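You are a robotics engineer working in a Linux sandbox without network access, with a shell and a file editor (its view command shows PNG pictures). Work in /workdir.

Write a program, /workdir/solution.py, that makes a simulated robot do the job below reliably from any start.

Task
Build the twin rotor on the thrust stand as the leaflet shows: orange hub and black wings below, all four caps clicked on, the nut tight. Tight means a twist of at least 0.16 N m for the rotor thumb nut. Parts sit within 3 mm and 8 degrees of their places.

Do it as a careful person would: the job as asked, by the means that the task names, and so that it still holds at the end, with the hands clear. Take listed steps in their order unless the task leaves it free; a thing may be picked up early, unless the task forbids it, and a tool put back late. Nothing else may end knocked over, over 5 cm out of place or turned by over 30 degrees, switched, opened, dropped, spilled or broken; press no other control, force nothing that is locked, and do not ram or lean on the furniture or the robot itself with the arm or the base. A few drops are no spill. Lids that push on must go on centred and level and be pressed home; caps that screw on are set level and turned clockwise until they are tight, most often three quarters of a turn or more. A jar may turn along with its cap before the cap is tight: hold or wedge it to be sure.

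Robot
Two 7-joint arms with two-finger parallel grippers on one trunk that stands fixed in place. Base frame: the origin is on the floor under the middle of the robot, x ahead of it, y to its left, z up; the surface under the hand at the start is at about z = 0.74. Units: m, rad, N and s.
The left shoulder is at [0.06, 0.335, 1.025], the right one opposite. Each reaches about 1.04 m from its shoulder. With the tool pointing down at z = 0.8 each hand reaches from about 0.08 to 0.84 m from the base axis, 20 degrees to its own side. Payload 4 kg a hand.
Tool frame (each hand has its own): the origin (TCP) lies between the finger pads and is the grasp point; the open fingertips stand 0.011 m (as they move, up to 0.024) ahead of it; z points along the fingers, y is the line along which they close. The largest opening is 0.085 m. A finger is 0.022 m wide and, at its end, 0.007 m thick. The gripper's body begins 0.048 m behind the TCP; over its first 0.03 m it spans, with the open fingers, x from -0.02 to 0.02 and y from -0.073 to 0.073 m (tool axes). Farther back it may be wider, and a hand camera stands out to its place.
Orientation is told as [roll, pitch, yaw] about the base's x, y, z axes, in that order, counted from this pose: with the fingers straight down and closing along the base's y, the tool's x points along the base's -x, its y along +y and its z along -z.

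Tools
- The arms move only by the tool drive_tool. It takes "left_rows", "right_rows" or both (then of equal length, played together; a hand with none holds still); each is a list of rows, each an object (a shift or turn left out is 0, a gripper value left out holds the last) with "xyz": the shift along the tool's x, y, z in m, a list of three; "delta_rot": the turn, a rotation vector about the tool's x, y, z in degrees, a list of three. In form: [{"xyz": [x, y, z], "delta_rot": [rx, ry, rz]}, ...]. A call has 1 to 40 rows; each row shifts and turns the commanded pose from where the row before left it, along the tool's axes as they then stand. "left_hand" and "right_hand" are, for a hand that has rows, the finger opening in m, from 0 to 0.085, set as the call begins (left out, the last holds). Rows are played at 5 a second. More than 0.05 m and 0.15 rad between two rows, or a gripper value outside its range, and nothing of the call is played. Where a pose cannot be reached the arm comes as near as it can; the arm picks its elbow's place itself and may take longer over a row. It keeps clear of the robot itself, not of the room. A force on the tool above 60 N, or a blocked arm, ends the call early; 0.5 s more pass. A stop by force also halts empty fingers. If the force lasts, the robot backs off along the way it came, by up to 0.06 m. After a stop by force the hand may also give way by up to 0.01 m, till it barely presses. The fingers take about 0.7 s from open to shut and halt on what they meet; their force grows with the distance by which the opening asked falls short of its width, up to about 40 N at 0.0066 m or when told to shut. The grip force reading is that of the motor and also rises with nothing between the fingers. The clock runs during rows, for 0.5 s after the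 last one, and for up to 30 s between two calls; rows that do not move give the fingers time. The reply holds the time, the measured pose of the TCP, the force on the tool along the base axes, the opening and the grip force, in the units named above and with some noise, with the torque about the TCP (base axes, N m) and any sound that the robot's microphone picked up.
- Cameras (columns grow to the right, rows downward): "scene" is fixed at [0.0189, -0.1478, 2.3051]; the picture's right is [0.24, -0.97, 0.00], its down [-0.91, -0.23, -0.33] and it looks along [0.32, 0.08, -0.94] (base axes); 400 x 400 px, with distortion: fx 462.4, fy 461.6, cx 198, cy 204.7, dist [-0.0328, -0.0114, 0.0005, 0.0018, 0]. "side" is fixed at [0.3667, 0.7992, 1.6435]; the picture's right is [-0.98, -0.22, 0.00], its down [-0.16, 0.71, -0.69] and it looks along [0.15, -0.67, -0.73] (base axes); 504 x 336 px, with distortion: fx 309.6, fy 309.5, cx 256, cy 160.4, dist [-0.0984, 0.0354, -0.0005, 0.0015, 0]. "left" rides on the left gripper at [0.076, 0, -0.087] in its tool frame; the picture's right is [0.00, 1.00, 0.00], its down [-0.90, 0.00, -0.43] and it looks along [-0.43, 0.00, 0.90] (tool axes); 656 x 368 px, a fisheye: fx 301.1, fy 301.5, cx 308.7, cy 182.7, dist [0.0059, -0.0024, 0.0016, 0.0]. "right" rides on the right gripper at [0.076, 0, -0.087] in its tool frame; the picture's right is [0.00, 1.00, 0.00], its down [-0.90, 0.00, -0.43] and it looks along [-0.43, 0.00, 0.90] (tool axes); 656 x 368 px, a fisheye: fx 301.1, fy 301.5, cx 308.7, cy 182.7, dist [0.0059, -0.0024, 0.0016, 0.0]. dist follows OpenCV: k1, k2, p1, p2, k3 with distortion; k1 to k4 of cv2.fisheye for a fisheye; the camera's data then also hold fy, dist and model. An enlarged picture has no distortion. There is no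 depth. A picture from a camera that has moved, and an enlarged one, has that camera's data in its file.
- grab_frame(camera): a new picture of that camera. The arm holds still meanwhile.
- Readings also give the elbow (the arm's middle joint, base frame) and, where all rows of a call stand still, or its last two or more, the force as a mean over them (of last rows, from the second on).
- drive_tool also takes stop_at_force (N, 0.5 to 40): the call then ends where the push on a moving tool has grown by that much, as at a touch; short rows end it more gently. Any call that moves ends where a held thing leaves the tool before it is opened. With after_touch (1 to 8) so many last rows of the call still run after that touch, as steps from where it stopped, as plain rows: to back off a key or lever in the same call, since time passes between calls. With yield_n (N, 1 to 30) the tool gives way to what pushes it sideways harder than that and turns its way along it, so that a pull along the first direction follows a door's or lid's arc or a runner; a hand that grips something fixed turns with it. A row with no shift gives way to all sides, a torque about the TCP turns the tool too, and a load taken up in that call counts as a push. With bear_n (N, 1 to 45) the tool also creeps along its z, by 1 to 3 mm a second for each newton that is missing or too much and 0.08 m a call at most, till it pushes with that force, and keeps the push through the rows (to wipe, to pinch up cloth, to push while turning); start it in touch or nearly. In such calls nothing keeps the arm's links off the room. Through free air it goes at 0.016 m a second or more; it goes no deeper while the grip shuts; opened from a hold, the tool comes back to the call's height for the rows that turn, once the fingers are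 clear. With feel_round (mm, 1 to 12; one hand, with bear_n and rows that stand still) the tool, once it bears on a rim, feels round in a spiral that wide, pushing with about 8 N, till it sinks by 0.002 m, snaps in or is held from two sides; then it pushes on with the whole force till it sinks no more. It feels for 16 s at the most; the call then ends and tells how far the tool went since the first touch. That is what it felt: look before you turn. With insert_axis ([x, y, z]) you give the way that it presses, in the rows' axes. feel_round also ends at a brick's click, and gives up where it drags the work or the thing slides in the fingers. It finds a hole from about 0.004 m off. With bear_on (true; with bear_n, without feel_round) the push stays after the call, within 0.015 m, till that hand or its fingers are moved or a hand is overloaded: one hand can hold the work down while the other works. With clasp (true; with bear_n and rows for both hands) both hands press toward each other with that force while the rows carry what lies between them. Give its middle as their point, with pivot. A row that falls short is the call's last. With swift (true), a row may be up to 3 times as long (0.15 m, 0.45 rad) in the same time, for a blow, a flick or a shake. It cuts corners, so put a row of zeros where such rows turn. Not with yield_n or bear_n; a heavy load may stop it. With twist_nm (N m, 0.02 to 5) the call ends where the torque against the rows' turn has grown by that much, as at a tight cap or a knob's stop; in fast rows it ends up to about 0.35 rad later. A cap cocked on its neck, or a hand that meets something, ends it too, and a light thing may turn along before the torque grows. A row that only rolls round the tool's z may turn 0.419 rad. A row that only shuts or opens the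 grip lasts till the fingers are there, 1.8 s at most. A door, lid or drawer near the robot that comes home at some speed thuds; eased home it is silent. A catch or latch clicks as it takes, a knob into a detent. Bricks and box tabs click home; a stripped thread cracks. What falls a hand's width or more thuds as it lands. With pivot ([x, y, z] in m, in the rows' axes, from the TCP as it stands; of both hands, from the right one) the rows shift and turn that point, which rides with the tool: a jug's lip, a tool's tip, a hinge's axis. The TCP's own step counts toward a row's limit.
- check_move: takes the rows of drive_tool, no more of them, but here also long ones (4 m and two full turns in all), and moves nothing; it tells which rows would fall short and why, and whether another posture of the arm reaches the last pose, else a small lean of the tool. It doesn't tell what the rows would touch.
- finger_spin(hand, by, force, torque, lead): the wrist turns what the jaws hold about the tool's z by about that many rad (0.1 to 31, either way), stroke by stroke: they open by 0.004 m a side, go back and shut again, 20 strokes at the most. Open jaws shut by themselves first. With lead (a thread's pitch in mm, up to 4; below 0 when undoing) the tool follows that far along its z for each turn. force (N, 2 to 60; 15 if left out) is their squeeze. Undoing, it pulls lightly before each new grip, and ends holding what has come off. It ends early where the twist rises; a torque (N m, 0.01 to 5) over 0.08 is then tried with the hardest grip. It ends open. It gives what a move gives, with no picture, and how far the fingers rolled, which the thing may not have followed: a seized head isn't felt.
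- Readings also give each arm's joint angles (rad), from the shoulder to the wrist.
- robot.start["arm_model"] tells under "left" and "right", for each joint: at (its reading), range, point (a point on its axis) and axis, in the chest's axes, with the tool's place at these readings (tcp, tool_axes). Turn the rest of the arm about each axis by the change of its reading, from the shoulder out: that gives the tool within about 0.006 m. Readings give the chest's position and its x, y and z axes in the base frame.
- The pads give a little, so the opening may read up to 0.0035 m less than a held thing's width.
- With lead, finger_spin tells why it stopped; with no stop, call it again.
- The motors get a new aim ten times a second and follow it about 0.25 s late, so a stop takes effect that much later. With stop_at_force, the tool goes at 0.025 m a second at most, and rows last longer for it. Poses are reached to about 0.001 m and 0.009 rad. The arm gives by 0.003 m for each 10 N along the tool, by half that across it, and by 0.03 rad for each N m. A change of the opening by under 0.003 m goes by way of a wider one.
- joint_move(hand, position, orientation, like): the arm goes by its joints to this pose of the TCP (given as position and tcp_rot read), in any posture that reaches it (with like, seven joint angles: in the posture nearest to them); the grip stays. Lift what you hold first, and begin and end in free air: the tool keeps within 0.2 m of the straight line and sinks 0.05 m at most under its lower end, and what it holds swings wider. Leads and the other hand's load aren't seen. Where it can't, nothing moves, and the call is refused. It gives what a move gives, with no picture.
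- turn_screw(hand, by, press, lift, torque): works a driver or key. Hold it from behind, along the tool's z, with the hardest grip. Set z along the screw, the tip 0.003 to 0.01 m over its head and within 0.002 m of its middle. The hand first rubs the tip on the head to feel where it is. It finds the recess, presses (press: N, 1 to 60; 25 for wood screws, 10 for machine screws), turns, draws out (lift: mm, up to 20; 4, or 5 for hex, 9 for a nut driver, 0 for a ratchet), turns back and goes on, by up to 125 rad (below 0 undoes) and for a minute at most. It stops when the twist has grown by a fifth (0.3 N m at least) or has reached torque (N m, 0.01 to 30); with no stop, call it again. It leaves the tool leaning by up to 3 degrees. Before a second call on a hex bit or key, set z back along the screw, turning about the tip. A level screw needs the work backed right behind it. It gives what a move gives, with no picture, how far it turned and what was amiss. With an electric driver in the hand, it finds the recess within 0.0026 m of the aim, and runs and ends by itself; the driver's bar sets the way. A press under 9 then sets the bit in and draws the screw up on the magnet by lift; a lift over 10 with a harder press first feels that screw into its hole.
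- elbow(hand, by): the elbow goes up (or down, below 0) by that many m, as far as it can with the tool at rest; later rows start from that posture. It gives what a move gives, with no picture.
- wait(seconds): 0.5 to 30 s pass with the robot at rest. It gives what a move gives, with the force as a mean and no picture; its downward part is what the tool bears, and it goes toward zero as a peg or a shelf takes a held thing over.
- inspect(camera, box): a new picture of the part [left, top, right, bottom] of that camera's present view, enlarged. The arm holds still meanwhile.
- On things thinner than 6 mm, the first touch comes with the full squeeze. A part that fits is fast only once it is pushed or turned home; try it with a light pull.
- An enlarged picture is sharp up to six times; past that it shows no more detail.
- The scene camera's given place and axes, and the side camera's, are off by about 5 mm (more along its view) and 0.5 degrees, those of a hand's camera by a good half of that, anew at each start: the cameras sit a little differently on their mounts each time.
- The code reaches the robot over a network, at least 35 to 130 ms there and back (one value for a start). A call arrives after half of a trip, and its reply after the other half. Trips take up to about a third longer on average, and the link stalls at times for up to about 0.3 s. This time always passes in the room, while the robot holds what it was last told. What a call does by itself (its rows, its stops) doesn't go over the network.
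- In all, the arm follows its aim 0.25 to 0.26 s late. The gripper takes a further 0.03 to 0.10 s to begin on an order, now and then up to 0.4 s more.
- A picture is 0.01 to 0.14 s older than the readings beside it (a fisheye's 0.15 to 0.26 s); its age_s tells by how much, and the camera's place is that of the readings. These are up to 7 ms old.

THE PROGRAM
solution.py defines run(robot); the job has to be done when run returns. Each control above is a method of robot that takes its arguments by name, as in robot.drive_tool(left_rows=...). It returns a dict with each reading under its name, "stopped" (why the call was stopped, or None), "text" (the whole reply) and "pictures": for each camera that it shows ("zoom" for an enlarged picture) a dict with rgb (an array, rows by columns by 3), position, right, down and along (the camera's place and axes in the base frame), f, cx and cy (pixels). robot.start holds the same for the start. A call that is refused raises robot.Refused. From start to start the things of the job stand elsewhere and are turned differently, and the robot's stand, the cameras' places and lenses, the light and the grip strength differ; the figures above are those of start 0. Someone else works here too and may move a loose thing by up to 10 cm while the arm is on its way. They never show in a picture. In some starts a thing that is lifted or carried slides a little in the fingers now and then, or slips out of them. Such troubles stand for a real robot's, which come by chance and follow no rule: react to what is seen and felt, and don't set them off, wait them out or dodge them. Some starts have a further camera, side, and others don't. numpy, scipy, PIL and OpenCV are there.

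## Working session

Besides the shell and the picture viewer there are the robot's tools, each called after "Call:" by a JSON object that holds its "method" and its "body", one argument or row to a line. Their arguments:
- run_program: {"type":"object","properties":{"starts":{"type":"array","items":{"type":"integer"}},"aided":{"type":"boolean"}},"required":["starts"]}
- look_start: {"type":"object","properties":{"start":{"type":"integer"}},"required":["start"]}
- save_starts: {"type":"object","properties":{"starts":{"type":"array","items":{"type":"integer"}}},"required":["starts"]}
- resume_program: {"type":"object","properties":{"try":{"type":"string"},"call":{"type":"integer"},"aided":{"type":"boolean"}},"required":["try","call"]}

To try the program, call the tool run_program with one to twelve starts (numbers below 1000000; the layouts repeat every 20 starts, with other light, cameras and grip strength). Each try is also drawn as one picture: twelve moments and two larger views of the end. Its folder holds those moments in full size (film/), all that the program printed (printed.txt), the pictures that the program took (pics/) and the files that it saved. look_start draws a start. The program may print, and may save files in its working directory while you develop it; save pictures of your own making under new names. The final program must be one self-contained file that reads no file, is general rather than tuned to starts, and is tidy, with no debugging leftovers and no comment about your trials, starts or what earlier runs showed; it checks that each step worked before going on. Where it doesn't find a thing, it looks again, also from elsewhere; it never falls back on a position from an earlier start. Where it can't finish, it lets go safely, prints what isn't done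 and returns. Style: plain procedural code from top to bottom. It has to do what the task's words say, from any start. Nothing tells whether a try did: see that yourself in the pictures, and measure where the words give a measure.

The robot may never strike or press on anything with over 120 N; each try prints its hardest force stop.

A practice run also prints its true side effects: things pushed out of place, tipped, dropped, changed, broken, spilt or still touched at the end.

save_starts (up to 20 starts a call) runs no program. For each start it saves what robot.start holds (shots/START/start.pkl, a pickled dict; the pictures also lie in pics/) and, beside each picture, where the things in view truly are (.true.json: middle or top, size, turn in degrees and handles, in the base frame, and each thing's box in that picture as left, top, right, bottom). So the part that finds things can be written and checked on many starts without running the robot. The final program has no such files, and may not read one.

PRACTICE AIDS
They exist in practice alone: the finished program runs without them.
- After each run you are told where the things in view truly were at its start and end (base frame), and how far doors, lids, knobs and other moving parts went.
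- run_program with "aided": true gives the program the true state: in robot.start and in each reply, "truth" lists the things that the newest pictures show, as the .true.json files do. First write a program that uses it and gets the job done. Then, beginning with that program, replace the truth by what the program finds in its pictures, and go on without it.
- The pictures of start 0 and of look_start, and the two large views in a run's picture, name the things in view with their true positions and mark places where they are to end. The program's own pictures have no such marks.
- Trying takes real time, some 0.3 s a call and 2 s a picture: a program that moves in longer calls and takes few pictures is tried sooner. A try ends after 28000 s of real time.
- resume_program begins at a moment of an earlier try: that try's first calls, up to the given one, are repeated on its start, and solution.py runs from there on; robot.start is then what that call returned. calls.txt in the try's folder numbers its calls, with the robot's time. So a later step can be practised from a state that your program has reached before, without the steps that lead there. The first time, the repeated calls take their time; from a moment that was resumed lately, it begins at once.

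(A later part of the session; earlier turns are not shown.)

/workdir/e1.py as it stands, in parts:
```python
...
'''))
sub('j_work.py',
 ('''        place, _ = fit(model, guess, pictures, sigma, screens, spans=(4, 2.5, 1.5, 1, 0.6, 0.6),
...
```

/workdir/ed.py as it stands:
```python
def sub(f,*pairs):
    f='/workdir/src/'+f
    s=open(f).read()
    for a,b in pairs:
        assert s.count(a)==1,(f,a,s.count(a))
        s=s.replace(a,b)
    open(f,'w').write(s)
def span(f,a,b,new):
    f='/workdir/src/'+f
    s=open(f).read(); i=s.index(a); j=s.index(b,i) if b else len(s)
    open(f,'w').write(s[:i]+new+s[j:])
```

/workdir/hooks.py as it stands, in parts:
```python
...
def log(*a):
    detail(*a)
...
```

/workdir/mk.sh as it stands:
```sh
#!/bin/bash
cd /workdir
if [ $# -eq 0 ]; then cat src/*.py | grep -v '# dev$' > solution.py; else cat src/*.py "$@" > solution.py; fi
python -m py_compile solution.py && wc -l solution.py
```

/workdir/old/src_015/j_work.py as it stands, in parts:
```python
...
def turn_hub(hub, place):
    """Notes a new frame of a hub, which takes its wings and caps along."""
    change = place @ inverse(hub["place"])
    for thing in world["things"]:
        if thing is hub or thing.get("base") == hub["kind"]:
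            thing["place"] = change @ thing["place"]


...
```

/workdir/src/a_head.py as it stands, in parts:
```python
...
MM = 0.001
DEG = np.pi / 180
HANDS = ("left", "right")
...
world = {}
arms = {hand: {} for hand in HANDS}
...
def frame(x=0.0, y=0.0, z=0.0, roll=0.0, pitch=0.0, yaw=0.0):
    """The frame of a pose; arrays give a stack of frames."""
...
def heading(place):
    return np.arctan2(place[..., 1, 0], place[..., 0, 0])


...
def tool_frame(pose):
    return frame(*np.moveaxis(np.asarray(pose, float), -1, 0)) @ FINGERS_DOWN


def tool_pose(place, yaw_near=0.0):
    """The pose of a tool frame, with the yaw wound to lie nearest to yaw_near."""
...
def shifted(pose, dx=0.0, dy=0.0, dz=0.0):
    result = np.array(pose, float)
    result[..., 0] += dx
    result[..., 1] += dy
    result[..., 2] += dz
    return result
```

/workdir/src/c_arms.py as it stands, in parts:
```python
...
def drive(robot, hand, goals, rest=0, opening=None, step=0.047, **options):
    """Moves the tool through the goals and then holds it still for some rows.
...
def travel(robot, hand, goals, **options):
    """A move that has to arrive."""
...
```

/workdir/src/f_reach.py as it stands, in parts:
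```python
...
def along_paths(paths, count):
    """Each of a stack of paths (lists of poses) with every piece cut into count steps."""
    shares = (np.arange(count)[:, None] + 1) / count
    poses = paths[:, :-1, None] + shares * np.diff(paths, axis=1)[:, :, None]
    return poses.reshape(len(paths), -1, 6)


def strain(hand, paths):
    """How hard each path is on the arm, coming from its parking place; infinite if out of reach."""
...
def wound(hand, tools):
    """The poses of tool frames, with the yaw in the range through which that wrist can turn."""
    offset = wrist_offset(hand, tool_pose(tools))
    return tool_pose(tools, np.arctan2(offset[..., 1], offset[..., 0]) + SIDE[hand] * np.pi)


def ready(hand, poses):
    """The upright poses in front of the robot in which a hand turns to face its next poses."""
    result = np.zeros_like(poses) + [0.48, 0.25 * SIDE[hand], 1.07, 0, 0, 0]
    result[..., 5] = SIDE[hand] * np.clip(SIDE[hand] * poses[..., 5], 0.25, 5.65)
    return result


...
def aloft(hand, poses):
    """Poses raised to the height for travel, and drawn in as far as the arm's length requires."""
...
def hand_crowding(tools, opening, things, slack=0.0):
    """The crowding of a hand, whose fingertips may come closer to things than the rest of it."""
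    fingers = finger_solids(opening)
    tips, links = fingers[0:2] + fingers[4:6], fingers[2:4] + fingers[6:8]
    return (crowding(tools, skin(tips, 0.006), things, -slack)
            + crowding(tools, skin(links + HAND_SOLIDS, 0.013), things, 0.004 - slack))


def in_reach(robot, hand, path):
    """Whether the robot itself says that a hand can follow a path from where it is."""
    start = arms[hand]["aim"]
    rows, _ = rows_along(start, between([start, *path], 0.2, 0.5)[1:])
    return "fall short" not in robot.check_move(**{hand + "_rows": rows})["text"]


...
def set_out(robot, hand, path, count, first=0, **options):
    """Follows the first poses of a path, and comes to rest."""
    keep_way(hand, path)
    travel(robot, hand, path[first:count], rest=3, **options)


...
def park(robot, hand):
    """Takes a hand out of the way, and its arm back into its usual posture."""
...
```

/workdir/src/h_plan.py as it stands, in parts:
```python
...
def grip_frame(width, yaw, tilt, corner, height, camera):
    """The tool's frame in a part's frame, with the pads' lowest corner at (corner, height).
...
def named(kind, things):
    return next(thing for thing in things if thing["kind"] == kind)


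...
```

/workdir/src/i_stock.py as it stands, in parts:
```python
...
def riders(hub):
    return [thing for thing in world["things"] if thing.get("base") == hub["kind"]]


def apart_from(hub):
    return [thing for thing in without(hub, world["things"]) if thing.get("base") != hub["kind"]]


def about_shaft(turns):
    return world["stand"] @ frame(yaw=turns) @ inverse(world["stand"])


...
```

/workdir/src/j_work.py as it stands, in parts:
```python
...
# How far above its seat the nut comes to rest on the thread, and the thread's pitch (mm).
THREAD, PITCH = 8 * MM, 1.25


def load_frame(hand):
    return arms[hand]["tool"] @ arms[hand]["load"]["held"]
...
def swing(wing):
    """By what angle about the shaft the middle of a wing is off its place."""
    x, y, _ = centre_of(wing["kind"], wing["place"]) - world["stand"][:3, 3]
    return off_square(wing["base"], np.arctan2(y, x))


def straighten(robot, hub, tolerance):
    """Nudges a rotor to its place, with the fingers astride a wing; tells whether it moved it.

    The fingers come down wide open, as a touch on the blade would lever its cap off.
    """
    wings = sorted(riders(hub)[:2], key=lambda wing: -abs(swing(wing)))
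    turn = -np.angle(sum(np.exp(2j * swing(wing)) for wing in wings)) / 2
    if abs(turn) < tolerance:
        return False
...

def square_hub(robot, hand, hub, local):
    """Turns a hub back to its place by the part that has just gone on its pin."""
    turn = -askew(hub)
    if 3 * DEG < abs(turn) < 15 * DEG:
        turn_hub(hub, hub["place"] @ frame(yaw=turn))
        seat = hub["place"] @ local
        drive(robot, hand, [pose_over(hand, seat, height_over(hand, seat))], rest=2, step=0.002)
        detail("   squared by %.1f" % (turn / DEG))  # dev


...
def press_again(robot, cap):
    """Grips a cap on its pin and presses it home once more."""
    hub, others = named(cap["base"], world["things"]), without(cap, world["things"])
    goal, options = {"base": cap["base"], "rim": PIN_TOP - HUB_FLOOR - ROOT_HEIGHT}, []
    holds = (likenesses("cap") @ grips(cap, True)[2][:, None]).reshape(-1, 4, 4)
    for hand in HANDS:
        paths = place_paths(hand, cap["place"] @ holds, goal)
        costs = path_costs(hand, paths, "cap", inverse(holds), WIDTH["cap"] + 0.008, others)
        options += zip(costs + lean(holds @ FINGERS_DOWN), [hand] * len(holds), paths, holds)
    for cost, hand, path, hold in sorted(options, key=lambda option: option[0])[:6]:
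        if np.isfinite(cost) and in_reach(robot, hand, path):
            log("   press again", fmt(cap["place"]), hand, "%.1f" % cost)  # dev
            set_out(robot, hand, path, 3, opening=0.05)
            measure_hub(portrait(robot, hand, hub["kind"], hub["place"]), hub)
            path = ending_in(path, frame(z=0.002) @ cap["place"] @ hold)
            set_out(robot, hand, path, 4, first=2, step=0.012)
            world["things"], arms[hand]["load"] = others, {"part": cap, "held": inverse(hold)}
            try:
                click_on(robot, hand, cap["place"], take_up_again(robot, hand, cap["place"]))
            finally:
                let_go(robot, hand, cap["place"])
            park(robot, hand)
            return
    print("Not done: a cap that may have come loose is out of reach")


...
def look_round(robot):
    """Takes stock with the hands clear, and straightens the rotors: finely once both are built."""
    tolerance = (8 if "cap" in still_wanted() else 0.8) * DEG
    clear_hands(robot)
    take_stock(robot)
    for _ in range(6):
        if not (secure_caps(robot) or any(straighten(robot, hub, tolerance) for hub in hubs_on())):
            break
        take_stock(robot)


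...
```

```bash
cd /workdir && python - <<'E'
from ed import *
span('j_work.py','def straighten(','def square_hub(','''def nudge_paths(wing, turn, opening):
    """Costs, hands and paths that come down astride a wing and swing it round the shaft."""
    level = frame(*wing["place"][:3, 3], yaw=heading(wing["place"]))
    swung = about_shaft(np.linspace(0, turn + np.sign(turn) * PLAY, 5))
    others, options = apart_from(named(wing["base"], world["things"])), []
    for hand in HANDS:
        for camera in ("low", "high"):
            tools = swung @ level @ grip_frame(ASTRIDE, 0, 0, 0.14, -0.008, camera)
            arc = tool_pose(tools, wound(hand, tools[2])[5])
            above = shifted(arc[0], dz=0.04)
            path = np.vstack([ready(hand, above), aloft(hand, above), above, arc])
            swept = tool_frame(along_paths(path[None], 4))
            cost = strain(hand, path[None]) + hand_crowding(swept, opening, others)
            options.append((cost[0], hand, path))
    return sorted(options, key=lambda option: option[0])


def straighten(robot, hub, tolerance):
    """Nudges a rotor to its place, by its worse wing if it can; tells whether it moved it.

    The fingers come down wide open, as a touch on the blade would lever its cap off.
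    """
    wings, wide = sorted(riders(hub)[:2], key=lambda wing: -abs(swing(wing))), 0.06
    if not wings or abs(swing(wings[0])) < tolerance:
        return False
    mean = np.angle(sum(np.exp(2j * swing(wing)) for wing in wings)) / 2
    for wing, turn in zip(wings, (-swing(wings[0]), -mean)):
        for cost, hand, path in nudge_paths(wing, turn, wide) if abs(turn) > tolerance / 2 else []:
            if cost < 5 and in_reach(robot, hand, path):
                log("   straighten", hub["kind"], "%.1f" % (turn / DEG), hand, "%.1f" % cost, path[3].round(3))  # dev
                set_out(robot, hand, path[:4], 3, opening=wide)
                travel(robot, hand, path[3:4], rest=1, step=0.005, stop_at_force=3)
                drive(robot, hand, [], rest=2, opening=ASTRIDE)
                drive(robot, hand, path[4:], rest=3, step=0.002, stop_at_force=5)
                drive(robot, hand, [], rest=3, opening=wide)
                drive(robot, hand, [shifted(arms[hand]["aim"], dz=0.04)], step=0.012)
                arms[hand]["way"] = []
                turn_hub(hub, hub["place"] @ frame(yaw=turn))
                park(robot, hand)
                return True
    return False


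''')
sub('j_work.py',('''THREAD, PITCH = 8 * MM, 1.25
''','''THREAD, PITCH = 8 * MM, 1.25
# The opening of fingers astride a blade, and the angle that they swing before they touch it.
ASTRIDE, PLAY = 31 * MM, 1.4 * DEG
'''),
("else 0.8) * DEG","else 1.2) * DEG"),
('print("Not done: a cap that may have come loose is out of reach")','print(f"Not checked: a cap on the {hub[\'kind\']} is out of reach")'))
E
./mk.sh hooks.py
```

```text
2374 solution.py
```

Call:
{"method": "run_program", "body": {
  "starts": [36,38,24,28,31,37,43,56]
}}

```text
start 36: the program ran to its end; ended at 1524 s after 581 calls; force stops 0; side effects: none; picture: runs/032_start36/film.png
truly, at the start (base frame, m): ring motor middle [0.584, 0.235, 0.75], turned -150.0 degrees; orange rotor hub middle [0.432, 0.278, 0.757], turned -86.0 degrees; black rotor wing middle [0.52, 0.415, 0.744], turned 86.0 degrees; black rotor wing middle [0.734, 0.507, 0.744], turned 82.0 degrees; spacer sleeve middle [0.532, -0.012, 0.75], turned 150.0 degrees; ring motor middle [0.67, 0.253, 0.75], turned -87.0 degrees; blue rotor hub middle [0.484, -0.131, 0.757], turned 94.0 degrees; white rotor wing middle [0.682, 0.053, 0.744], turned -114.0 degrees; white rotor wing middle [0.541, -0.341, 0.744], turned 174.0 degrees; solar panel middle [0.82, -0.019, 0.748], turned -138.0 degrees; pin cap middle [0.497, 0.542, 0.747], turned 4.0 degrees; pin cap middle [0.52, 0.149, 0.747], turned 180.0 degrees; pin cap middle [0.555, -0.255, 0.747], turned -115.0 degrees; pin cap middle [0.731, -0.097, 0.747], turned 15.0 degrees; rotor thumb nut middle [0.825, -0.141, 0.748], turned 82.0 degrees
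truly, at the end (base frame, m): ring motor middle [0.605, 0.12, 0.79], turned -150.0 degrees; orange rotor hub middle [0.605, 0.12, 0.817], turned -91.0 degrees; black rotor wing middle [0.606, 0.221, 0.811], turned 90.0 degrees; black rotor wing middle [0.605, 0.02, 0.811], turned -89.0 degrees; spacer sleeve middle [0.605, 0.12, 0.844], turned 165.0 degrees; ring motor middle [0.605, 0.12, 0.864], turned -87.0 degrees; blue rotor hub middle [0.605, 0.12, 0.891], turned -180.0 degrees; white rotor wing middle [0.705, 0.121, 0.885], turned 1.0 degrees; white rotor wing middle [0.504, 0.12, 0.885], turned -180.0 degrees; solar panel middle [0.605, 0.12, 0.916], turned -180.0 degrees; pin cap middle [0.605, 0.15, 0.825], turned -21.0 degrees; pin cap middle [0.604, 0.09, 0.825], turned -93.0 degrees; pin cap middle [0.575, 0.12, 0.899], turned -103.0 degrees; rotor thumb nut middle [0.605, 0.12, 0.933], turned 82.0 degrees; wing rest middle [0.635, 0.395, 0.745], turned 90.0 degrees
black wing: the fingers are 0.0 mm apart
white wing: stopped in row 14 (right hand): the held thing left the tool
cap: the fingers didn't get it
steps 15 sim 1524 s, real 1894 s, 149 pictures

start 38: the program ran to its end; ended at 1127 s after 407 calls; force stops 0; side effects: none; picture: runs/032_start38/film.png
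truly, at the start (base frame, m): ring motor middle [0.634, 0.082, 0.75], turned -116.0 degrees; orange rotor hub middle [0.387, 0.104, 0.757], turned -158.0 degrees; black rotor wing middle [0.629, -0.045, 0.744], turned -15.0 degrees; black rotor wing middle [0.609, 0.454, 0.75], turned -38.0 degrees; spacer sleeve middle [0.559, 0.262, 0.75], turned 115.0 degrees; ring motor middle [0.364, -0.374, 0.75], turned -160.0 degrees; blue rotor hub middle [0.479, -0.208, 0.757], turned 95.0 degrees; white rotor wing middle [0.7, -0.279, 0.744], turned 15.0 degrees; white rotor wing middle [0.445, -0.038, 0.744], turned -33.0 degrees; solar panel middle [0.787, -0.148, 0.748], turned 48.0 degrees; pin cap middle [0.679, 0.024, 0.747], turned 72.0 degrees; pin cap middle [0.367, 0.179, 0.747], turned -53.0 degrees; pin cap middle [0.524, -0.375, 0.747], turned 119.0 degrees; pin cap middle [0.572, -0.371, 0.747], turned -13.0 degrees; rotor thumb nut middle [0.504, 0.192, 0.748], turned 6.0 degrees
truly, at the end (base frame, m): ring motor middle [0.555, 0.07, 0.864], turned -116.0 degrees; orange rotor hub middle [0.555, 0.07, 0.817], turned -91.0 degrees; black rotor wing middle [0.556, -0.031, 0.811], turned -89.0 degrees; black rotor wing middle [0.556, 0.17, 0.811], turned 89.0 degrees; spacer sleeve middle [0.555, 0.07, 0.844], turned 115.0 degrees; ring motor middle [0.555, 0.07, 0.79], turned -160.0 degrees; blue rotor hub middle [0.555, 0.07, 0.891], turned 180.0 degrees; white rotor wing middle [0.655, 0.07, 0.885], turned 0.0 degrees; white rotor wing middle [0.454, 0.071, 0.885], turned 179.0 degrees; solar panel middle [0.555, 0.07, 0.916], turned 0.0 degrees; pin cap middle [0.554, 0.04, 0.825], turned -50.0 degrees; pin cap middle [0.585, 0.07, 0.899], turned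 119.0 degrees; pin cap middle [0.525, 0.07, 0.899], turned -13.0 degrees; rotor thumb nut middle [0.555, 0.07, 0.933], turned 43.0 degrees; wing rest middle [0.583, 0.39, 0.745], turned 99.0 degrees
steps 15 sim 1127 s, real 1453 s, 92 pictures

start 24: the program ran to its end; ended at 1398 s after 536 calls; force stops 0; side effects: none; picture: runs/032_start24/film.png
truly, at the start (base frame, m): ring motor middle [0.472, -0.055, 0.75], turned -50.0 degrees; orange rotor hub middle [0.441, 0.36, 0.757], turned 4.0 degrees; black rotor wing middle [0.737, -0.048, 0.748], turned -167.0 degrees; black rotor wing middle [0.676, 0.428, 0.744], turned 87.0 degrees; spacer sleeve middle [0.454, 0.169, 0.75], turned -119.0 degrees; ring motor middle [0.609, -0.162, 0.75], turned 152.0 degrees; blue rotor hub middle [0.761, -0.246, 0.757], turned -15.0 degrees; white rotor wing middle [0.494, -0.541, 0.744], turned -49.0 degrees; white rotor wing middle [0.437, -0.193, 0.744], turned 44.0 degrees; solar panel middle [0.573, 0.1, 0.748], turned 31.0 degrees; pin cap middle [0.459, 0.443, 0.747], turned -121.0 degrees; pin cap middle [0.774, 0.3, 0.747], turned 80.0 degrees; pin cap middle [0.476, -0.383, 0.747], turned 9.0 degrees; pin cap middle [0.77, -0.436, 0.747], turned 167.0 degrees; rotor thumb nut middle [0.747, -0.167, 0.748], turned -19.0 degrees
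truly, at the end (base frame, m): ring motor middle [0.605, -0.03, 0.864], turned -48.0 degrees; orange rotor hub middle [0.605, -0.03, 0.817], turned 91.0 degrees; black rotor wing middle [0.606, -0.131, 0.811], turned -89.0 degrees; black rotor wing middle [0.605, 0.07, 0.811], turned 90.0 degrees; spacer sleeve middle [0.605, -0.03, 0.844], turned -107.0 degrees; ring motor middle [0.605, -0.03, 0.79], turned 152.0 degrees; blue rotor hub middle [0.605, -0.03, 0.891], turned 0.0 degrees; white rotor wing middle [0.705, -0.029, 0.885], turned 1.0 degrees; white rotor wing middle [0.504, -0.028, 0.885], turned 179.0 degrees; solar panel middle [0.605, -0.03, 0.916], turned -90.0 degrees; pin cap middle [0.604, 0.0, 0.825], turned -121.0 degrees; pin cap middle [0.635, -0.03, 0.899], turned 79.0 degrees; pin cap middle [0.605, -0.06, 0.825], turned 9.0 degrees; pin cap middle [0.575, -0.03, 0.899], turned 166.0 degrees; rotor thumb nut middle [0.605, -0.03, 0.933], turned -18.0 degrees
motor: stopped in row 8 (left hand): the held thing left the tool
steps 15 sim 1398 s, real 1798 s, 136 pictures

start 28: the program ran to its end; ended at 1436 s after 530 calls; force stops 0; side effects: none; picture: runs/032_start28/film.png
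truly, at the start (base frame, m): ring motor middle [0.528, -0.058, 0.75], turned -141.0 degrees; orange rotor hub middle [0.694, 0.4, 0.757], turned 61.0 degrees; black rotor wing middle [0.475, 0.171, 0.744], turned 95.0 degrees; black rotor wing middle [0.63, 0.082, 0.744], turned 179.0 degrees; spacer sleeve middle [0.68, -0.058, 0.75], turned 59.0 degrees; ring motor middle [0.414, -0.089, 0.75], turned 22.0 degrees; blue rotor hub middle [0.673, -0.188, 0.757], turned 62.0 degrees; white rotor wing middle [0.418, -0.222, 0.744], turned 71.0 degrees; white rotor wing middle [0.781, -0.453, 0.744], turned -140.0 degrees; solar panel middle [0.86, -0.17, 0.748], turned -58.0 degrees; pin cap middle [0.686, 0.02, 0.747], turned -50.0 degrees; pin cap middle [0.587, 0.041, 0.747], turned -178.0 degrees; pin cap middle [0.548, -0.22, 0.747], turned -78.0 degrees; pin cap middle [0.477, -0.482, 0.747], turned 139.0 degrees; rotor thumb nut middle [0.775, -0.019, 0.748], turned -144.0 degrees
truly, at the end (base frame, m): ring motor middle [0.605, -0.08, 0.864], turned -140.0 degrees; orange rotor hub middle [0.605, -0.08, 0.817], turned -91.0 degrees; black rotor wing middle [0.606, 0.021, 0.811], turned 90.0 degrees; black rotor wing middle [0.605, -0.18, 0.811], turned -89.0 degrees; spacer sleeve middle [0.605, -0.079, 0.844], turned 62.0 degrees; ring motor middle [0.605, -0.08, 0.79], turned 22.0 degrees; blue rotor hub middle [0.605, -0.08, 0.891], turned 0.0 degrees; white rotor wing middle [0.706, -0.078, 0.885], turned 2.0 degrees; white rotor wing middle [0.505, -0.08, 0.885], turned -180.0 degrees; solar panel middle [0.605, -0.08, 0.916], turned -93.0 degrees; pin cap middle [0.635, -0.08, 0.899], turned -51.0 degrees; pin cap middle [0.575, -0.08, 0.899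], turned -176.0 degrees; pin cap middle [0.605, -0.05, 0.825], turned -153.0 degrees; pin cap middle [0.604, -0.11, 0.825], turned 155.0 degrees; rotor thumb nut middle [0.605, -0.08, 0.933], turned -144.0 degrees; wing rest middle [0.635, -0.355, 0.745], turned -90.0 degrees
steps 15 sim 1436 s, real 1770 s, 133 pictures

start 31: the program ran to its end; ended at 1222 s after 429 calls; force stops 0; side effects: none; picture: runs/032_start31/film.png
truly, at the start (base frame, m): ring motor middle [0.462, 0.043, 0.75], turned 168.0 degrees; orange rotor hub middle [0.541, 0.195, 0.757], turned 37.0 degrees; black rotor wing middle [0.496, 0.404, 0.744], turned 14.0 degrees; black rotor wing middle [0.768, 0.437, 0.746], turned 61.0 degrees; spacer sleeve middle [0.444, 0.142, 0.75], turned -73.0 degrees; ring motor middle [0.917, -0.054, 0.75], turned -180.0 degrees; blue rotor hub middle [0.488, -0.162, 0.757], turned 107.0 degrees; white rotor wing middle [0.846, 0.104, 0.744], turned 28.0 degrees; white rotor wing middle [0.631, -0.322, 0.744], turned -73.0 degrees; solar panel middle [0.774, 0.255, 0.748], turned -14.0 degrees; pin cap middle [0.536, 0.28, 0.747], turned 26.0 degrees; pin cap middle [0.454, 0.204, 0.747], turned 73.0 degrees; pin cap middle [0.751, 0.02, 0.747], turned -85.0 degrees; pin cap middle [0.6, -0.171, 0.747], turned -154.0 degrees; rotor thumb nut middle [0.586, -0.117, 0.748], turned -56.0 degrees
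truly, at the end (base frame, m): ring motor middle [0.655, 0.12, 0.79], turned 168.0 degrees; orange rotor hub middle [0.655, 0.12, 0.817], turned 89.0 degrees; black rotor wing middle [0.654, 0.22, 0.811], turned 91.0 degrees; black rotor wing middle [0.654, 0.019, 0.811], turned -91.0 degrees; spacer sleeve middle [0.655, 0.12, 0.844], turned -72.0 degrees; ring motor middle [0.917, -0.054, 0.75], turned -180.0 degrees; blue rotor hub middle [0.488, -0.162, 0.757], turned 107.0 degrees; white rotor wing middle [0.846, 0.104, 0.744], turned 28.0 degrees; white rotor wing middle [0.631, -0.322, 0.744], turned -73.0 degrees; solar panel middle [0.774, 0.255, 0.748], turned -14.0 degrees; pin cap middle [0.655, 0.15, 0.825], turned 29.0 degrees; pin cap middle [0.654, 0.09, 0.825], turned 70.0 degrees; pin cap middle [0.751, 0.02, 0.747], turned -85.0 degrees; pin cap middle [0.6, -0.171, 0.747], turned -154.0 degrees; rotor thumb nut middle [0.586, -0.117, 0.748], turned -56.0 degrees
motor: no way to it is found
motor: no way to it is found
motor: no way to it is found
Not done: motor, blue hub, white wing, white wing, cap, cap, panel, nut
steps 7 sim 1222 s, real 1561 s, 135 pictures

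start 37: the program ran to its end; ended at 1265 s after 457 calls; force stops 0; side effects: none; picture: runs/032_start37/film.png
truly, at the start (base frame, m): ring motor middle [0.515, 0.065, 0.75], turned -107.0 degrees; orange rotor hub middle [0.669, 0.198, 0.757], turned 108.0 degrees; black rotor wing middle [0.764, 0.133, 0.744], turned -102.0 degrees; black rotor wing middle [0.662, 0.432, 0.751], turned 71.0 degrees; spacer sleeve middle [0.456, 0.552, 0.75], turned 119.0 degrees; ring motor middle [0.48, 0.186, 0.75], turned -140.0 degrees; blue rotor hub middle [0.435, -0.003, 0.757], turned -172.0 degrees; white rotor wing middle [0.474, -0.217, 0.744], turned -24.0 degrees; white rotor wing middle [0.551, -0.366, 0.744], turned 7.0 degrees; solar panel middle [0.739, -0.017, 0.748], turned -66.0 degrees; pin cap middle [0.465, 0.366, 0.747], turned -98.0 degrees; pin cap middle [0.615, 0.275, 0.747], turned -42.0 degrees; pin cap middle [0.756, -0.105, 0.747], turned -2.0 degrees; pin cap middle [0.364, -0.226, 0.747], turned 152.0 degrees; rotor thumb nut middle [0.549, -0.08, 0.748], turned -86.0 degrees; wing rest middle [0.635, -0.205, 0.745], turned -90.0 degrees
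truly, at the end (base frame, m): ring motor middle [0.605, 0.07, 0.79], turned -93.0 degrees; orange rotor hub middle [0.605, 0.07, 0.817], turned 91.0 degrees; black rotor wing middle [0.605, 0.17, 0.811], turned 89.0 degrees; black rotor wing middle [0.604, -0.031, 0.811], turned -91.0 degrees; spacer sleeve middle [0.605, 0.07, 0.844], turned 117.0 degrees; ring motor middle [0.605, 0.07, 0.864], turned -140.0 degrees; blue rotor hub middle [0.605, 0.07, 0.891], turned 179.0 degrees; white rotor wing middle [0.504, 0.069, 0.885], turned -179.0 degrees; white rotor wing middle [0.705, 0.069, 0.885], turned -1.0 degrees; solar panel middle [0.605, 0.07, 0.916], turned -90.0 degrees; pin cap middle [0.635, 0.07, 0.899], turned -98.0 degrees; pin cap middle [0.604, 0.1, 0.825], turned -42.0 degrees; pin cap middle [0.575, 0.07, 0.899], turned 167.0 degrees; rotor thumb nut middle [0.605, 0.07, 0.933], turned -85.0 degrees; wing rest middle [0.611, 0.394, 0.745], turned 75.0 degrees
steps 15 sim 1265 s, real 1676 s, 112 pictures

start 43: the program ran to its end; ended at 1173 s after 425 calls; force stops 0; side effects: none; picture: runs/032_start43/film.png
truly, at the start (base frame, m): ring motor middle [0.347, 0.134, 0.75], turned 104.0 degrees; orange rotor hub middle [0.457, 0.247, 0.757], turned 88.0 degrees; black rotor wing middle [0.604, 0.285, 0.751], turned 121.0 degrees; black rotor wing middle [0.464, 0.493, 0.744], turned 159.0 degrees; spacer sleeve middle [0.457, 0.011, 0.75], turned -14.0 degrees; ring motor middle [0.48, 0.134, 0.75], turned 80.0 degrees; blue rotor hub middle [0.432, -0.32, 0.757], turned -30.0 degrees; white rotor wing middle [0.714, -0.051, 0.744], turned 98.0 degrees; white rotor wing middle [0.755, -0.295, 0.744],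 turned -134.0 degrees; solar panel middle [0.63, -0.114, 0.748], turned 1.0 degrees; pin cap middle [0.729, 0.092, 0.747], turned -137.0 degrees; pin cap middle [0.685, 0.406, 0.747], turned 92.0 degrees; pin cap middle [0.486, 0.057, 0.747], turned -86.0 degrees; pin cap middle [0.425, -0.2, 0.747], turned 90.0 degrees; rotor thumb nut middle [0.355, -0.214, 0.748], turned 30.0 degrees; wing rest middle [0.585, -0.255, 0.745], turned -90.0 degrees
truly, at the end (base frame, m): ring motor middle [0.555, 0.02, 0.864], turned 106.0 degrees; orange rotor hub middle [0.555, 0.02, 0.817], turned 89.0 degrees; black rotor wing middle [0.557, 0.121, 0.811], turned 89.0 degrees; black rotor wing middle [0.555, -0.081, 0.811], turned -89.0 degrees; spacer sleeve middle [0.555, 0.02, 0.844], turned 2.0 degrees; ring motor middle [0.555, 0.02, 0.79], turned 80.0 degrees; blue rotor hub middle [0.555, 0.02, 0.891], turned 0.0 degrees; white rotor wing middle [0.656, 0.02, 0.885], turned 0.0 degrees; white rotor wing middle [0.455, 0.021, 0.885], turned 179.0 degrees; solar panel middle [0.555, 0.02, 0.916], turned 1.0 degrees; pin cap middle [0.554, -0.01, 0.825], turned -124.0 degrees; pin cap middle [0.525, 0.02, 0.899], turned 89.0 degrees; pin cap middle [0.585, 0.02, 0.899], turned -54.0 degrees; pin cap middle [0.555, 0.05, 0.825], turned 91.0 degrees; rotor thumb nut middle [0.555, 0.02, 0.933], turned 30.0 degrees
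steps 15 sim 1173 s, real 1504 s, 101 pictures

start 56: the program ran to its end; ended at 1436 s after 537 calls; force stops 0; side effects: none; picture: runs/032_start56/film.png
truly, at the start (base frame, m): ring motor middle [0.584, 0.235, 0.75], turned -150.0 degrees; orange rotor hub middle [0.432, 0.278, 0.757], turned -86.0 degrees; black rotor wing middle [0.52, 0.415, 0.744], turned 86.0 degrees; black rotor wing middle [0.734, 0.507, 0.744], turned 82.0 degrees; spacer sleeve middle [0.532, -0.012, 0.75], turned 150.0 degrees; ring motor middle [0.67, 0.253, 0.75], turned -87.0 degrees; blue rotor hub middle [0.484, -0.131, 0.757], turned 94.0 degrees; white rotor wing middle [0.682, 0.053, 0.744], turned -114.0 degrees; white rotor wing middle [0.541, -0.341, 0.744], turned 174.0 degrees; solar panel middle [0.82, -0.019, 0.748], turned -138.0 degrees; pin cap middle [0.497, 0.541, 0.747], turned 4.0 degrees; pin cap middle [0.52, 0.149, 0.747], turned 180.0 degrees; pin cap middle [0.555, -0.255, 0.747], turned -115.0 degrees; pin cap middle [0.731, -0.098, 0.747], turned 15.0 degrees; rotor thumb nut middle [0.825, -0.142, 0.748], turned 82.0 degrees; wing rest middle [0.635, -0.155, 0.745], turned -90.0 degrees
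truly, at the end (base frame, m): ring motor middle [0.605, 0.12, 0.79], turned -150.0 degrees; orange rotor hub middle [0.605, 0.12, 0.817], turned -90.0 degrees; black rotor wing middle [0.604, 0.019, 0.811], turned -91.0 degrees; black rotor wing middle [0.605, 0.22, 0.811], turned 90.0 degrees; spacer sleeve middle [0.605, 0.12, 0.844], turned 165.0 degrees; ring motor middle [0.605, 0.12, 0.864], turned -56.0 degrees; blue rotor hub middle [0.605, 0.12, 0.891], turned -179.0 degrees; white rotor wing middle [0.705, 0.122, 0.885], turned 2.0 degrees; white rotor wing middle [0.504, 0.121, 0.885], turned 179.0 degrees; solar panel middle [0.605, 0.12, 0.916], turned -179.0 degrees; pin cap middle [0.575, 0.12, 0.899], turned 3.0 degrees; pin cap middle [0.605, 0.09, 0.825], turned -90.0 degrees; pin cap middle [0.635, 0.12, 0.899], turned -131.0 degrees; pin cap middle [0.605, 0.15, 0.825], turned -43.0 degrees; rotor thumb nut middle [0.605, 0.12, 0.933], turned 147.0 degrees; wing rest middle [0.635, 0.395, 0.745], turned 90.0 degrees
black wing: stopped in row 7 (right hand): the held thing left the tool
panel: stopped in row 10 (right hand): the held thing left the tool
steps 15 sim 1436 s, real 1888 s, 136 pictures
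```

```bash
cd /workdir; cut -c1-260 runs/032_start31/detail.txt | grep -v "lower to\|held \[\|shut\|after\| hub \["; ls -d runs/*start11; grep -h "peak MB" runs/032_*/detail.txt | awk '{print $NF}' | sort -n | tail -3
```

```text
[0/0 c0 #0] checkpoint 0 peak MB 99
[95/110 c38 #15] left [-0.6   0.55  0.44  0.76  4.26 -3.36 -0.03  0.86 -0.4 ] [654.9 120.1 740.2 | -0.0 -0.0 0.0]
[140/148 c52 #20] right [-1.35 -0.61  2.9  -3.02 -0.57  1.36 -0.36 -0.15 -0.81] [655.0 119.9 740.0 | -0.0 -0.0 -0.1]
[140/167 c52 #20] leaflet 0.56 [872. 411.]; rest 0.95 [ 684. -156.]; rest 0.90 [685. 394.]; motor 0.66 [462.  43.]; motor 0.25 [916. -54.]; orange hub 0.72 [541. 195.]; black wing 0.88 [427. 386.]; black wing 0.63 [739. 372.]; cap 0.93 [ 599. -171.]; cap 0.92 
[187/241 c74 #30] leaflet 0.56 [872. 411.]; rest 0.97 [ 685. -155.]; rest 0.90 [685. 395.]; motor 0.66 [462.  43.]; motor 0.23 [916. -54.]; orange hub 0.68 [541. 196.]; black wing 0.86 [427. 387.]; black wing 0.62 [735. 376.]; cap 0.86 [ 600. -171.]; cap 0.85 
[213/259 c75 #30]    identify motor 0 0.00 0 | 0 0.00 40 | 0 0.00 36 | 0 0.00 63 | 0 0.00 81 | 0 0.00 180 | 0 0.00 140 | 0 0.00 144
[213/259 c75 #30]    examined motor [916.0 -53.7 740.0 | -0.0 0.0 0.0] -> [890.0 -79.7 739.7 | 0.0 0.0 0.0] lean 0 0 0.00, next 0, 0 pictures
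[213/260 c75 #30]    strays motor [[0.507, 0.398, 0.045], [0.775, 0.466, 0.039], [0.891, -0.05, 0.033], [0.843, 0.538, 0.019]]
[250/309 c87 #34]    identify motor -150 0.20 126 | -161 0.19 122 | -178 0.16 125 | -216 0.19 94 | -246 0.15 106 | -391 0.12 1 | -407 0.14 39 | -419 0.11 36
[250/309 c87 #34]    examined motor [507.0 398.0 740.0 | 0.0 0.0 0.0] -> [480.2 405.1 756.1 | -129.0 20.5 -174.8] lean 126 -150 0.20, next -391, 4 pictures
[296/364 c98 #38]    identify motor -29 0.31 92 | -40 0.30 92 | -63 0.30 92 | -194 0.13 171 | -210 0.16 123 | -340 0.17 57 | -362 0.14 56 | -367 0.12 29
[296/364 c98 #38]    examined motor [775.0 466.0 740.0 | 0.0 0.0 0.0] -> [782.5 472.8 756.1 | -104.6 80.7 -128.9] lean 92 -29 0.31, next -191, 4 pictures
[307/370 c99 #38]    identify motor 0 0.00 0 | 0 0.00 40 | 0 0.00 36 | 0 0.00 63 | 0 0.00 81 | 0 0.00 180 | 0 0.00 140 | 0 0.00 144
[307/370 c99 #38]    examined motor [891.0 -50.0 740.0 | 0.0 0.0 0.0] -> [865.0 -76.0 739.7 | 0.0 0.0 0.0] lean 0 0 0.00, next 0, 0 pictures
[351/426 c111 #42]    identify motor -79 0.25 145 | -98 0.30 85 | -117 0.35 64 | -120 0.24 142 | -136 0.33 63 | -228 0.26 27 | -237 0.25 36 | -249 0.25 27
[351/426 c111 #42]    examined motor [843.0 538.0 740.0 | 0.0 0.0 0.0] -> [870.8 556.4 773.1 | -166.5 32.7 -179.9] lean 145 -79 0.25, next -98, 4 pictures
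[351/434 c113 #42] motor left tilt +38 grip 3 cost 2.7 from [461.8 43.2 739.8 | 0.0 -0.0 0.0] to stand
[370/442 c115 #43]    seen [461.7 42.9 739.7 | 0.0 -0.0 0.0] [0.97 0.97] moved [-0.1 -0.2 -0.1 | 0.0 -0.0 0.0]
[409/492 c129 #45] checkpoint 1 peak MB 527
[409/493 c131 #45] orange hub right tilt -38 grip 35 cost 2.5 from [541.1 195.7 739.2 | -0.0 -0.0 37.4] to stand
[415/499 c133 #46]    seen [541.0 195.7 739.2 | 0.0 -0.0 37.1] [0.93 0.93] moved [0.0 0.0 0.0 | 0.0 -0.0 -0.3]
[457/547 c147 #48] checkpoint 2 peak MB 527
[457/555 c149 #48] black wing left tilt +0 grip 17 cost 3.5 from [734.8 375.6 743.6 | -0.0 4.6 61.1] to TABLE [490.0 250.0 740.0 | 0.0 0.0 135.0] tip 0 -> 0
[468/563 c153 #50]    seen [733.7 376.5 744.4 | 8.8 4.2 61.0] [0.97 0.97] moved [0.2 1.4 0.8 | 8.8 -0.4 -0.1]
[494/602 c163 #50] black wing left tilt +15 grip 0 cost 4.3 from [540.6 199.4 739.5 | -0.0 -0.0 135.1] to orange hub
[507/612 c167 #52]    seen [540.0 198.8 741.5 | -0.9 -0.4 135.0] [0.76 0.76] moved [0.0 0.8 2.0 | -0.9 -0.4 -0.1]
[543/661 c181 #54] checkpoint 3 peak MB 527
[543/661 c183 #54] black wing left tilt +15 grip 0 cost 4.3 from [427.1 386.6 740.5 | -0.0 3.6 14.0] to orange hub
[549/670 c187 #56]    seen [427.0 386.3 741.2 | -2.1 2.4 14.3] [0.99 0.99] moved [-0.2 -0.3 0.6 | -2.1 -1.2 0.2]
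[584/711 c201 #58] checkpoint 4 peak MB 527
[584/713 c203 #58] cap right tilt +25 grip 2 cost 2.8 from [454.0 203.6 740.0 | -0.0 -0.0 0.0] to orange hub
[594/720 c205 #59]    seen [453.5 203.2 740.1 | 0.0 -0.0 0.0] [1. 1.] moved [-0.5 -0.4 0.0 | 0.0 0.0 0.0]
[629/766 c219 #61] checkpoint 5 peak MB 527
[629/768 c221 #61] cap left tilt -25 grip 6 cost 2.7 from [536.5 279.8 740.0 | -0.0 -0.0 0.0] to orange hub
[634/773 c223 #62]    seen [536.4 279.7 740.0 | -0.0 -0.0 -0.0] [1. 1.] moved [-0.1 -0.1 0.0 | -0.0 -0.0 -0.0]
[665/812 c237 #64] checkpoint 6 peak MB 527
[665/813 c239 #64] spacer right tilt -38 grip 7 cost 3.0 from [444.4 142.4 739.7 | -0.0 -0.0 0.0] to stand
[671/817 c241 #65]    seen [444.7 142.4 739.7 | 0.0 -0.0 -0.0] [0.81 0.81] moved [0.2 -0.0 0.0 | 0.0 -0.0 -0.0]
[708/865 c254 #67] checkpoint 7 peak MB 527
[708/865 c254 #67]    SETBACK no way to it is found
[744/911 c278 #77]    rotor orange hub was -1.6 turned by 0.8 [0.21 0.18 0.24 0.83 0.25 0.16]
[744/912 c278 #77]    swings [-0.9, 0.3]
[744/920 c278 #77] leaflet 0.56 [872. 411.]; rest 0.97 [ 684. -155.]; rest 0.94 [685. 395.]; motor 0.20 [916. -53.]; blue hub 0.78 [ 487. -162.]; white wing 0.94 [ 611. -255.]; cap 0.95 [751.  20.]; cap 0.94 [ 599. -171.]; panel 0.71 [774. 255.]; nut 0.94 [ 58
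[789/972 c301 #87]    rotor orange hub was -0.9 turned by 0.1 [0.15 0.17 0.27 0.81 0.25 0.17]
[789/972 c301 #87]    swings [-0.8, 0.4]
[789/989 c301 #87] leaflet 0.56 [872. 411.]; rest 0.95 [ 685. -155.]; rest 0.92 [684. 395.]; motor 0.26 [916. -53.]; blue hub 0.71 [ 488. -162.]; white wing 0.92 [ 611. -255.]; white wing 0.54 [784.  71.]; cap 0.89 [751.  20.]; cap 0.85 [ 600. -171.]; panel 0.
[808/1002 c302 #87]    identify motor 0 0.00 0 | 0 0.00 40 | 0 0.00 36 | 0 0.00 63 | 0 0.00 81 | 0 0.00 180 | 0 0.00 140 | 0 0.00 144
[808/1002 c302 #87]    examined motor [916.2 -53.5 739.9 | -0.0 -0.0 0.0] -> [890.2 -79.5 739.7 | 0.0 0.0 0.0] lean 0 0 0.00, next 0, 0 pictures
[808/1004 c302 #87]    strays motor [[0.683, 0.002, 0.442], [0.687, 0.226, 0.371], [0.547, 0.186, 0.07], [0.891, -0.05, 0.061], [0.579, -0.494, 0.057]]
[844/1063 c313 #91]    identify motor -125 0.26 90 | -127 0.25 91 | -138 0.25 91 | -153 0.13 144 | -163 0.12 142 | -362 0.16 1 | -392 0.12 34 | -415 0.11 40
[844/1063 c313 #91]    examined motor [683.0 2.0 740.0 | 0.0 0.0 0.0] -> [700.3 37.9 752.7 | 89.3 54.0 -73.6] lean 90 -125 0.26, next -127, 4 pictures
[885/1120 c323 #95]    identify motor 8 0.22 166 | -0 0.24 143 | -36 0.38 87 | -38 0.19 176 | -53 0.35 87 | -277 0.21 46 | -285 0.17 44 | -372 0.15 4
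[885/1120 c323 #95]    examined motor [687.0 226.0 740.0 | 0.0 0.0 0.0] -> [658.5 203.4 757.8 | -174.3 -13.0 179.9] lean 166 8 0.22, next -36, 4 pictures
[926/1177 c333 #99]    identify motor -219 0.04 179 | -232 0.10 87 | -237 0.07 107 | -253 0.08 135 | -258 0.07 141 | -434 0.08 44 | -439 0.06 44 | -481 0.07 33
[926/1177 c333 #99]    examined motor [547.0 186.0 740.0 | 0.0 0.0 0.0] -> [573.8 160.2 772.1 | 178.9 -0.0 -180.0] lean 179 -219 0.04, next -228, 4 pictures
[972/1236 c344 #103]    identify motor -17 0.45 89 | -28 0.45 89 | -33 0.46 89 | -185 0.20 50 | -196 0.19 45 | -269 0.21 133 | -277 0.21 133 | -309 0.21 177
[972/1236 c344 #103]    examined motor [579.0 -494.0 740.0 | 0.0 0.0 0.0] -> [583.9 -499.5 762.4 | 85.8 81.0 -3.9] lean 89 -17 0.45, next -134, 4 pictures
[972/1236 c344 #103]    SETBACK no way to it is found
[1017/1296 c368 #113]    rotor orange hub was -0.8 turned by 0.0 [0.22 0.16 0.25 0.84 0.23 0.19]
[1017/1297 c368 #113]    swings [-0.8, 0.2]
[1017/1305 c368 #113] leaflet 0.56 [872. 411.]; rest 0.97 [ 685. -155.]; rest 0.97 [685. 395.]; motor 0.30 [916. -54.]; blue hub 0.79 [ 487. -162.]; white wing 0.95 [ 611. -255.]; cap 0.94 [ 599. -171.]; cap 0.93 [751.  20.]; panel 0.70 [774. 255.]; nut 0.96 [
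[1062/1363 c391 #123]    rotor orange hub was -0.7 turned by 0.0 [0.16 0.17 0.28 0.81 0.25 0.16]
[1062/1363 c391 #123]    swings [-0.7, 0.3]
[1062/1383 c391 #123] leaflet 0.56 [872. 411.]; rest 0.96 [ 685. -155.]; rest 0.96 [685. 395.]; motor 0.31 [917. -54.]; blue hub 0.72 [ 488. -162.]; white wing 0.92 [ 611. -255.]; white wing 0.48 [785.  71.]; cap 0.89 [752.  20.]; cap 0.86 [ 600. -171.]; panel
[1085/1400 c392 #123]    identify motor 0 0.00 0 | 0 0.00 40 | 0 0.00 36 | 0 0.00 63 | 0 0.00 81 | 0 0.00 180 | 0 0.00 140 | 0 0.00 144
[1085/1400 c392 #123]    examined motor [916.5 -53.6 739.9 | -0.0 0.0 0.0] -> [890.5 -79.6 739.7 | 0.0 0.0 0.0] lean 0 0 0.00, next 0, 0 pictures
[1085/1402 c392 #123]    strays motor [[0.683, 0.002, 0.425], [0.687, 0.23, 0.305], [0.891, -0.058, 0.079], [0.747, 0.406, 0.05], [0.547, 0.182, 0.049]]
[1087/1404 c393 #123]    identify motor 0 0.00 0 | 0 0.00 40 | 0 0.00 36 | 0 0.00 63 | 0 0.00 81 | 0 0.00 180 | 0 0.00 140 | 0 0.00 144
[1087/1404 c393 #123]    examined motor [891.0 -58.0 740.0 | 0.0 0.0 0.0] -> [865.0 -84.0 739.7 | 0.0 0.0 0.0] lean 0 0 0.00, next 0, 0 pictures
[1123/1453 c404 #127]    identify motor 5 0.13 46 | -104 0.11 54 | -122 0.13 51 | -386 0.10 60 | -400 0.08 60 | -420 0.14 127 | -456 0.12 127 | -507 0.13 174
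[1123/1453 c404 #127]    examined motor [747.0 406.0 740.0 | 0.0 0.0 0.0] -> [717.1 428.6 740.8 | -42.3 20.6 -3.9] lean 46 5 0.13, next -129, 4 pictures
[1168/1504 c416 #131]    identify motor -18 0.43 91 | -47 0.40 91 | -76 0.41 91 | -183 0.22 45 | -192 0.21 44 | -257 0.22 136 | -266 0.23 136 | -327 0.20 178
[1168/1504 c416 #131]    examined motor [503.0 -494.0 740.0 | 0.0 0.0 0.0] -> [517.1 -519.2 764.9 | -180.0 89.0 -89.8] lean 91 -18 0.43, next -142, 4 pictures
[1210/1554 c427 #135]    identify motor -20 0.40 91 | -35 0.42 91 | -48 0.41 91 | -233 0.19 45 | -259 0.20 53 | -260 0.19 52 | -277 0.20 132 | -317 0.20 178
[1210/1554 c427 #135]    examined motor [635.0 -498.0 740.0 | 0.0 0.0 0.0] -> [639.4 -519.5 759.1 | -91.0 54.0 -0.9] lean 91 -20 0.40, next -191, 4 pictures
[1210/1554 c427 #135]    SETBACK no way to it is found
runs/010_start11
runs/011_start11
527
527
527
```

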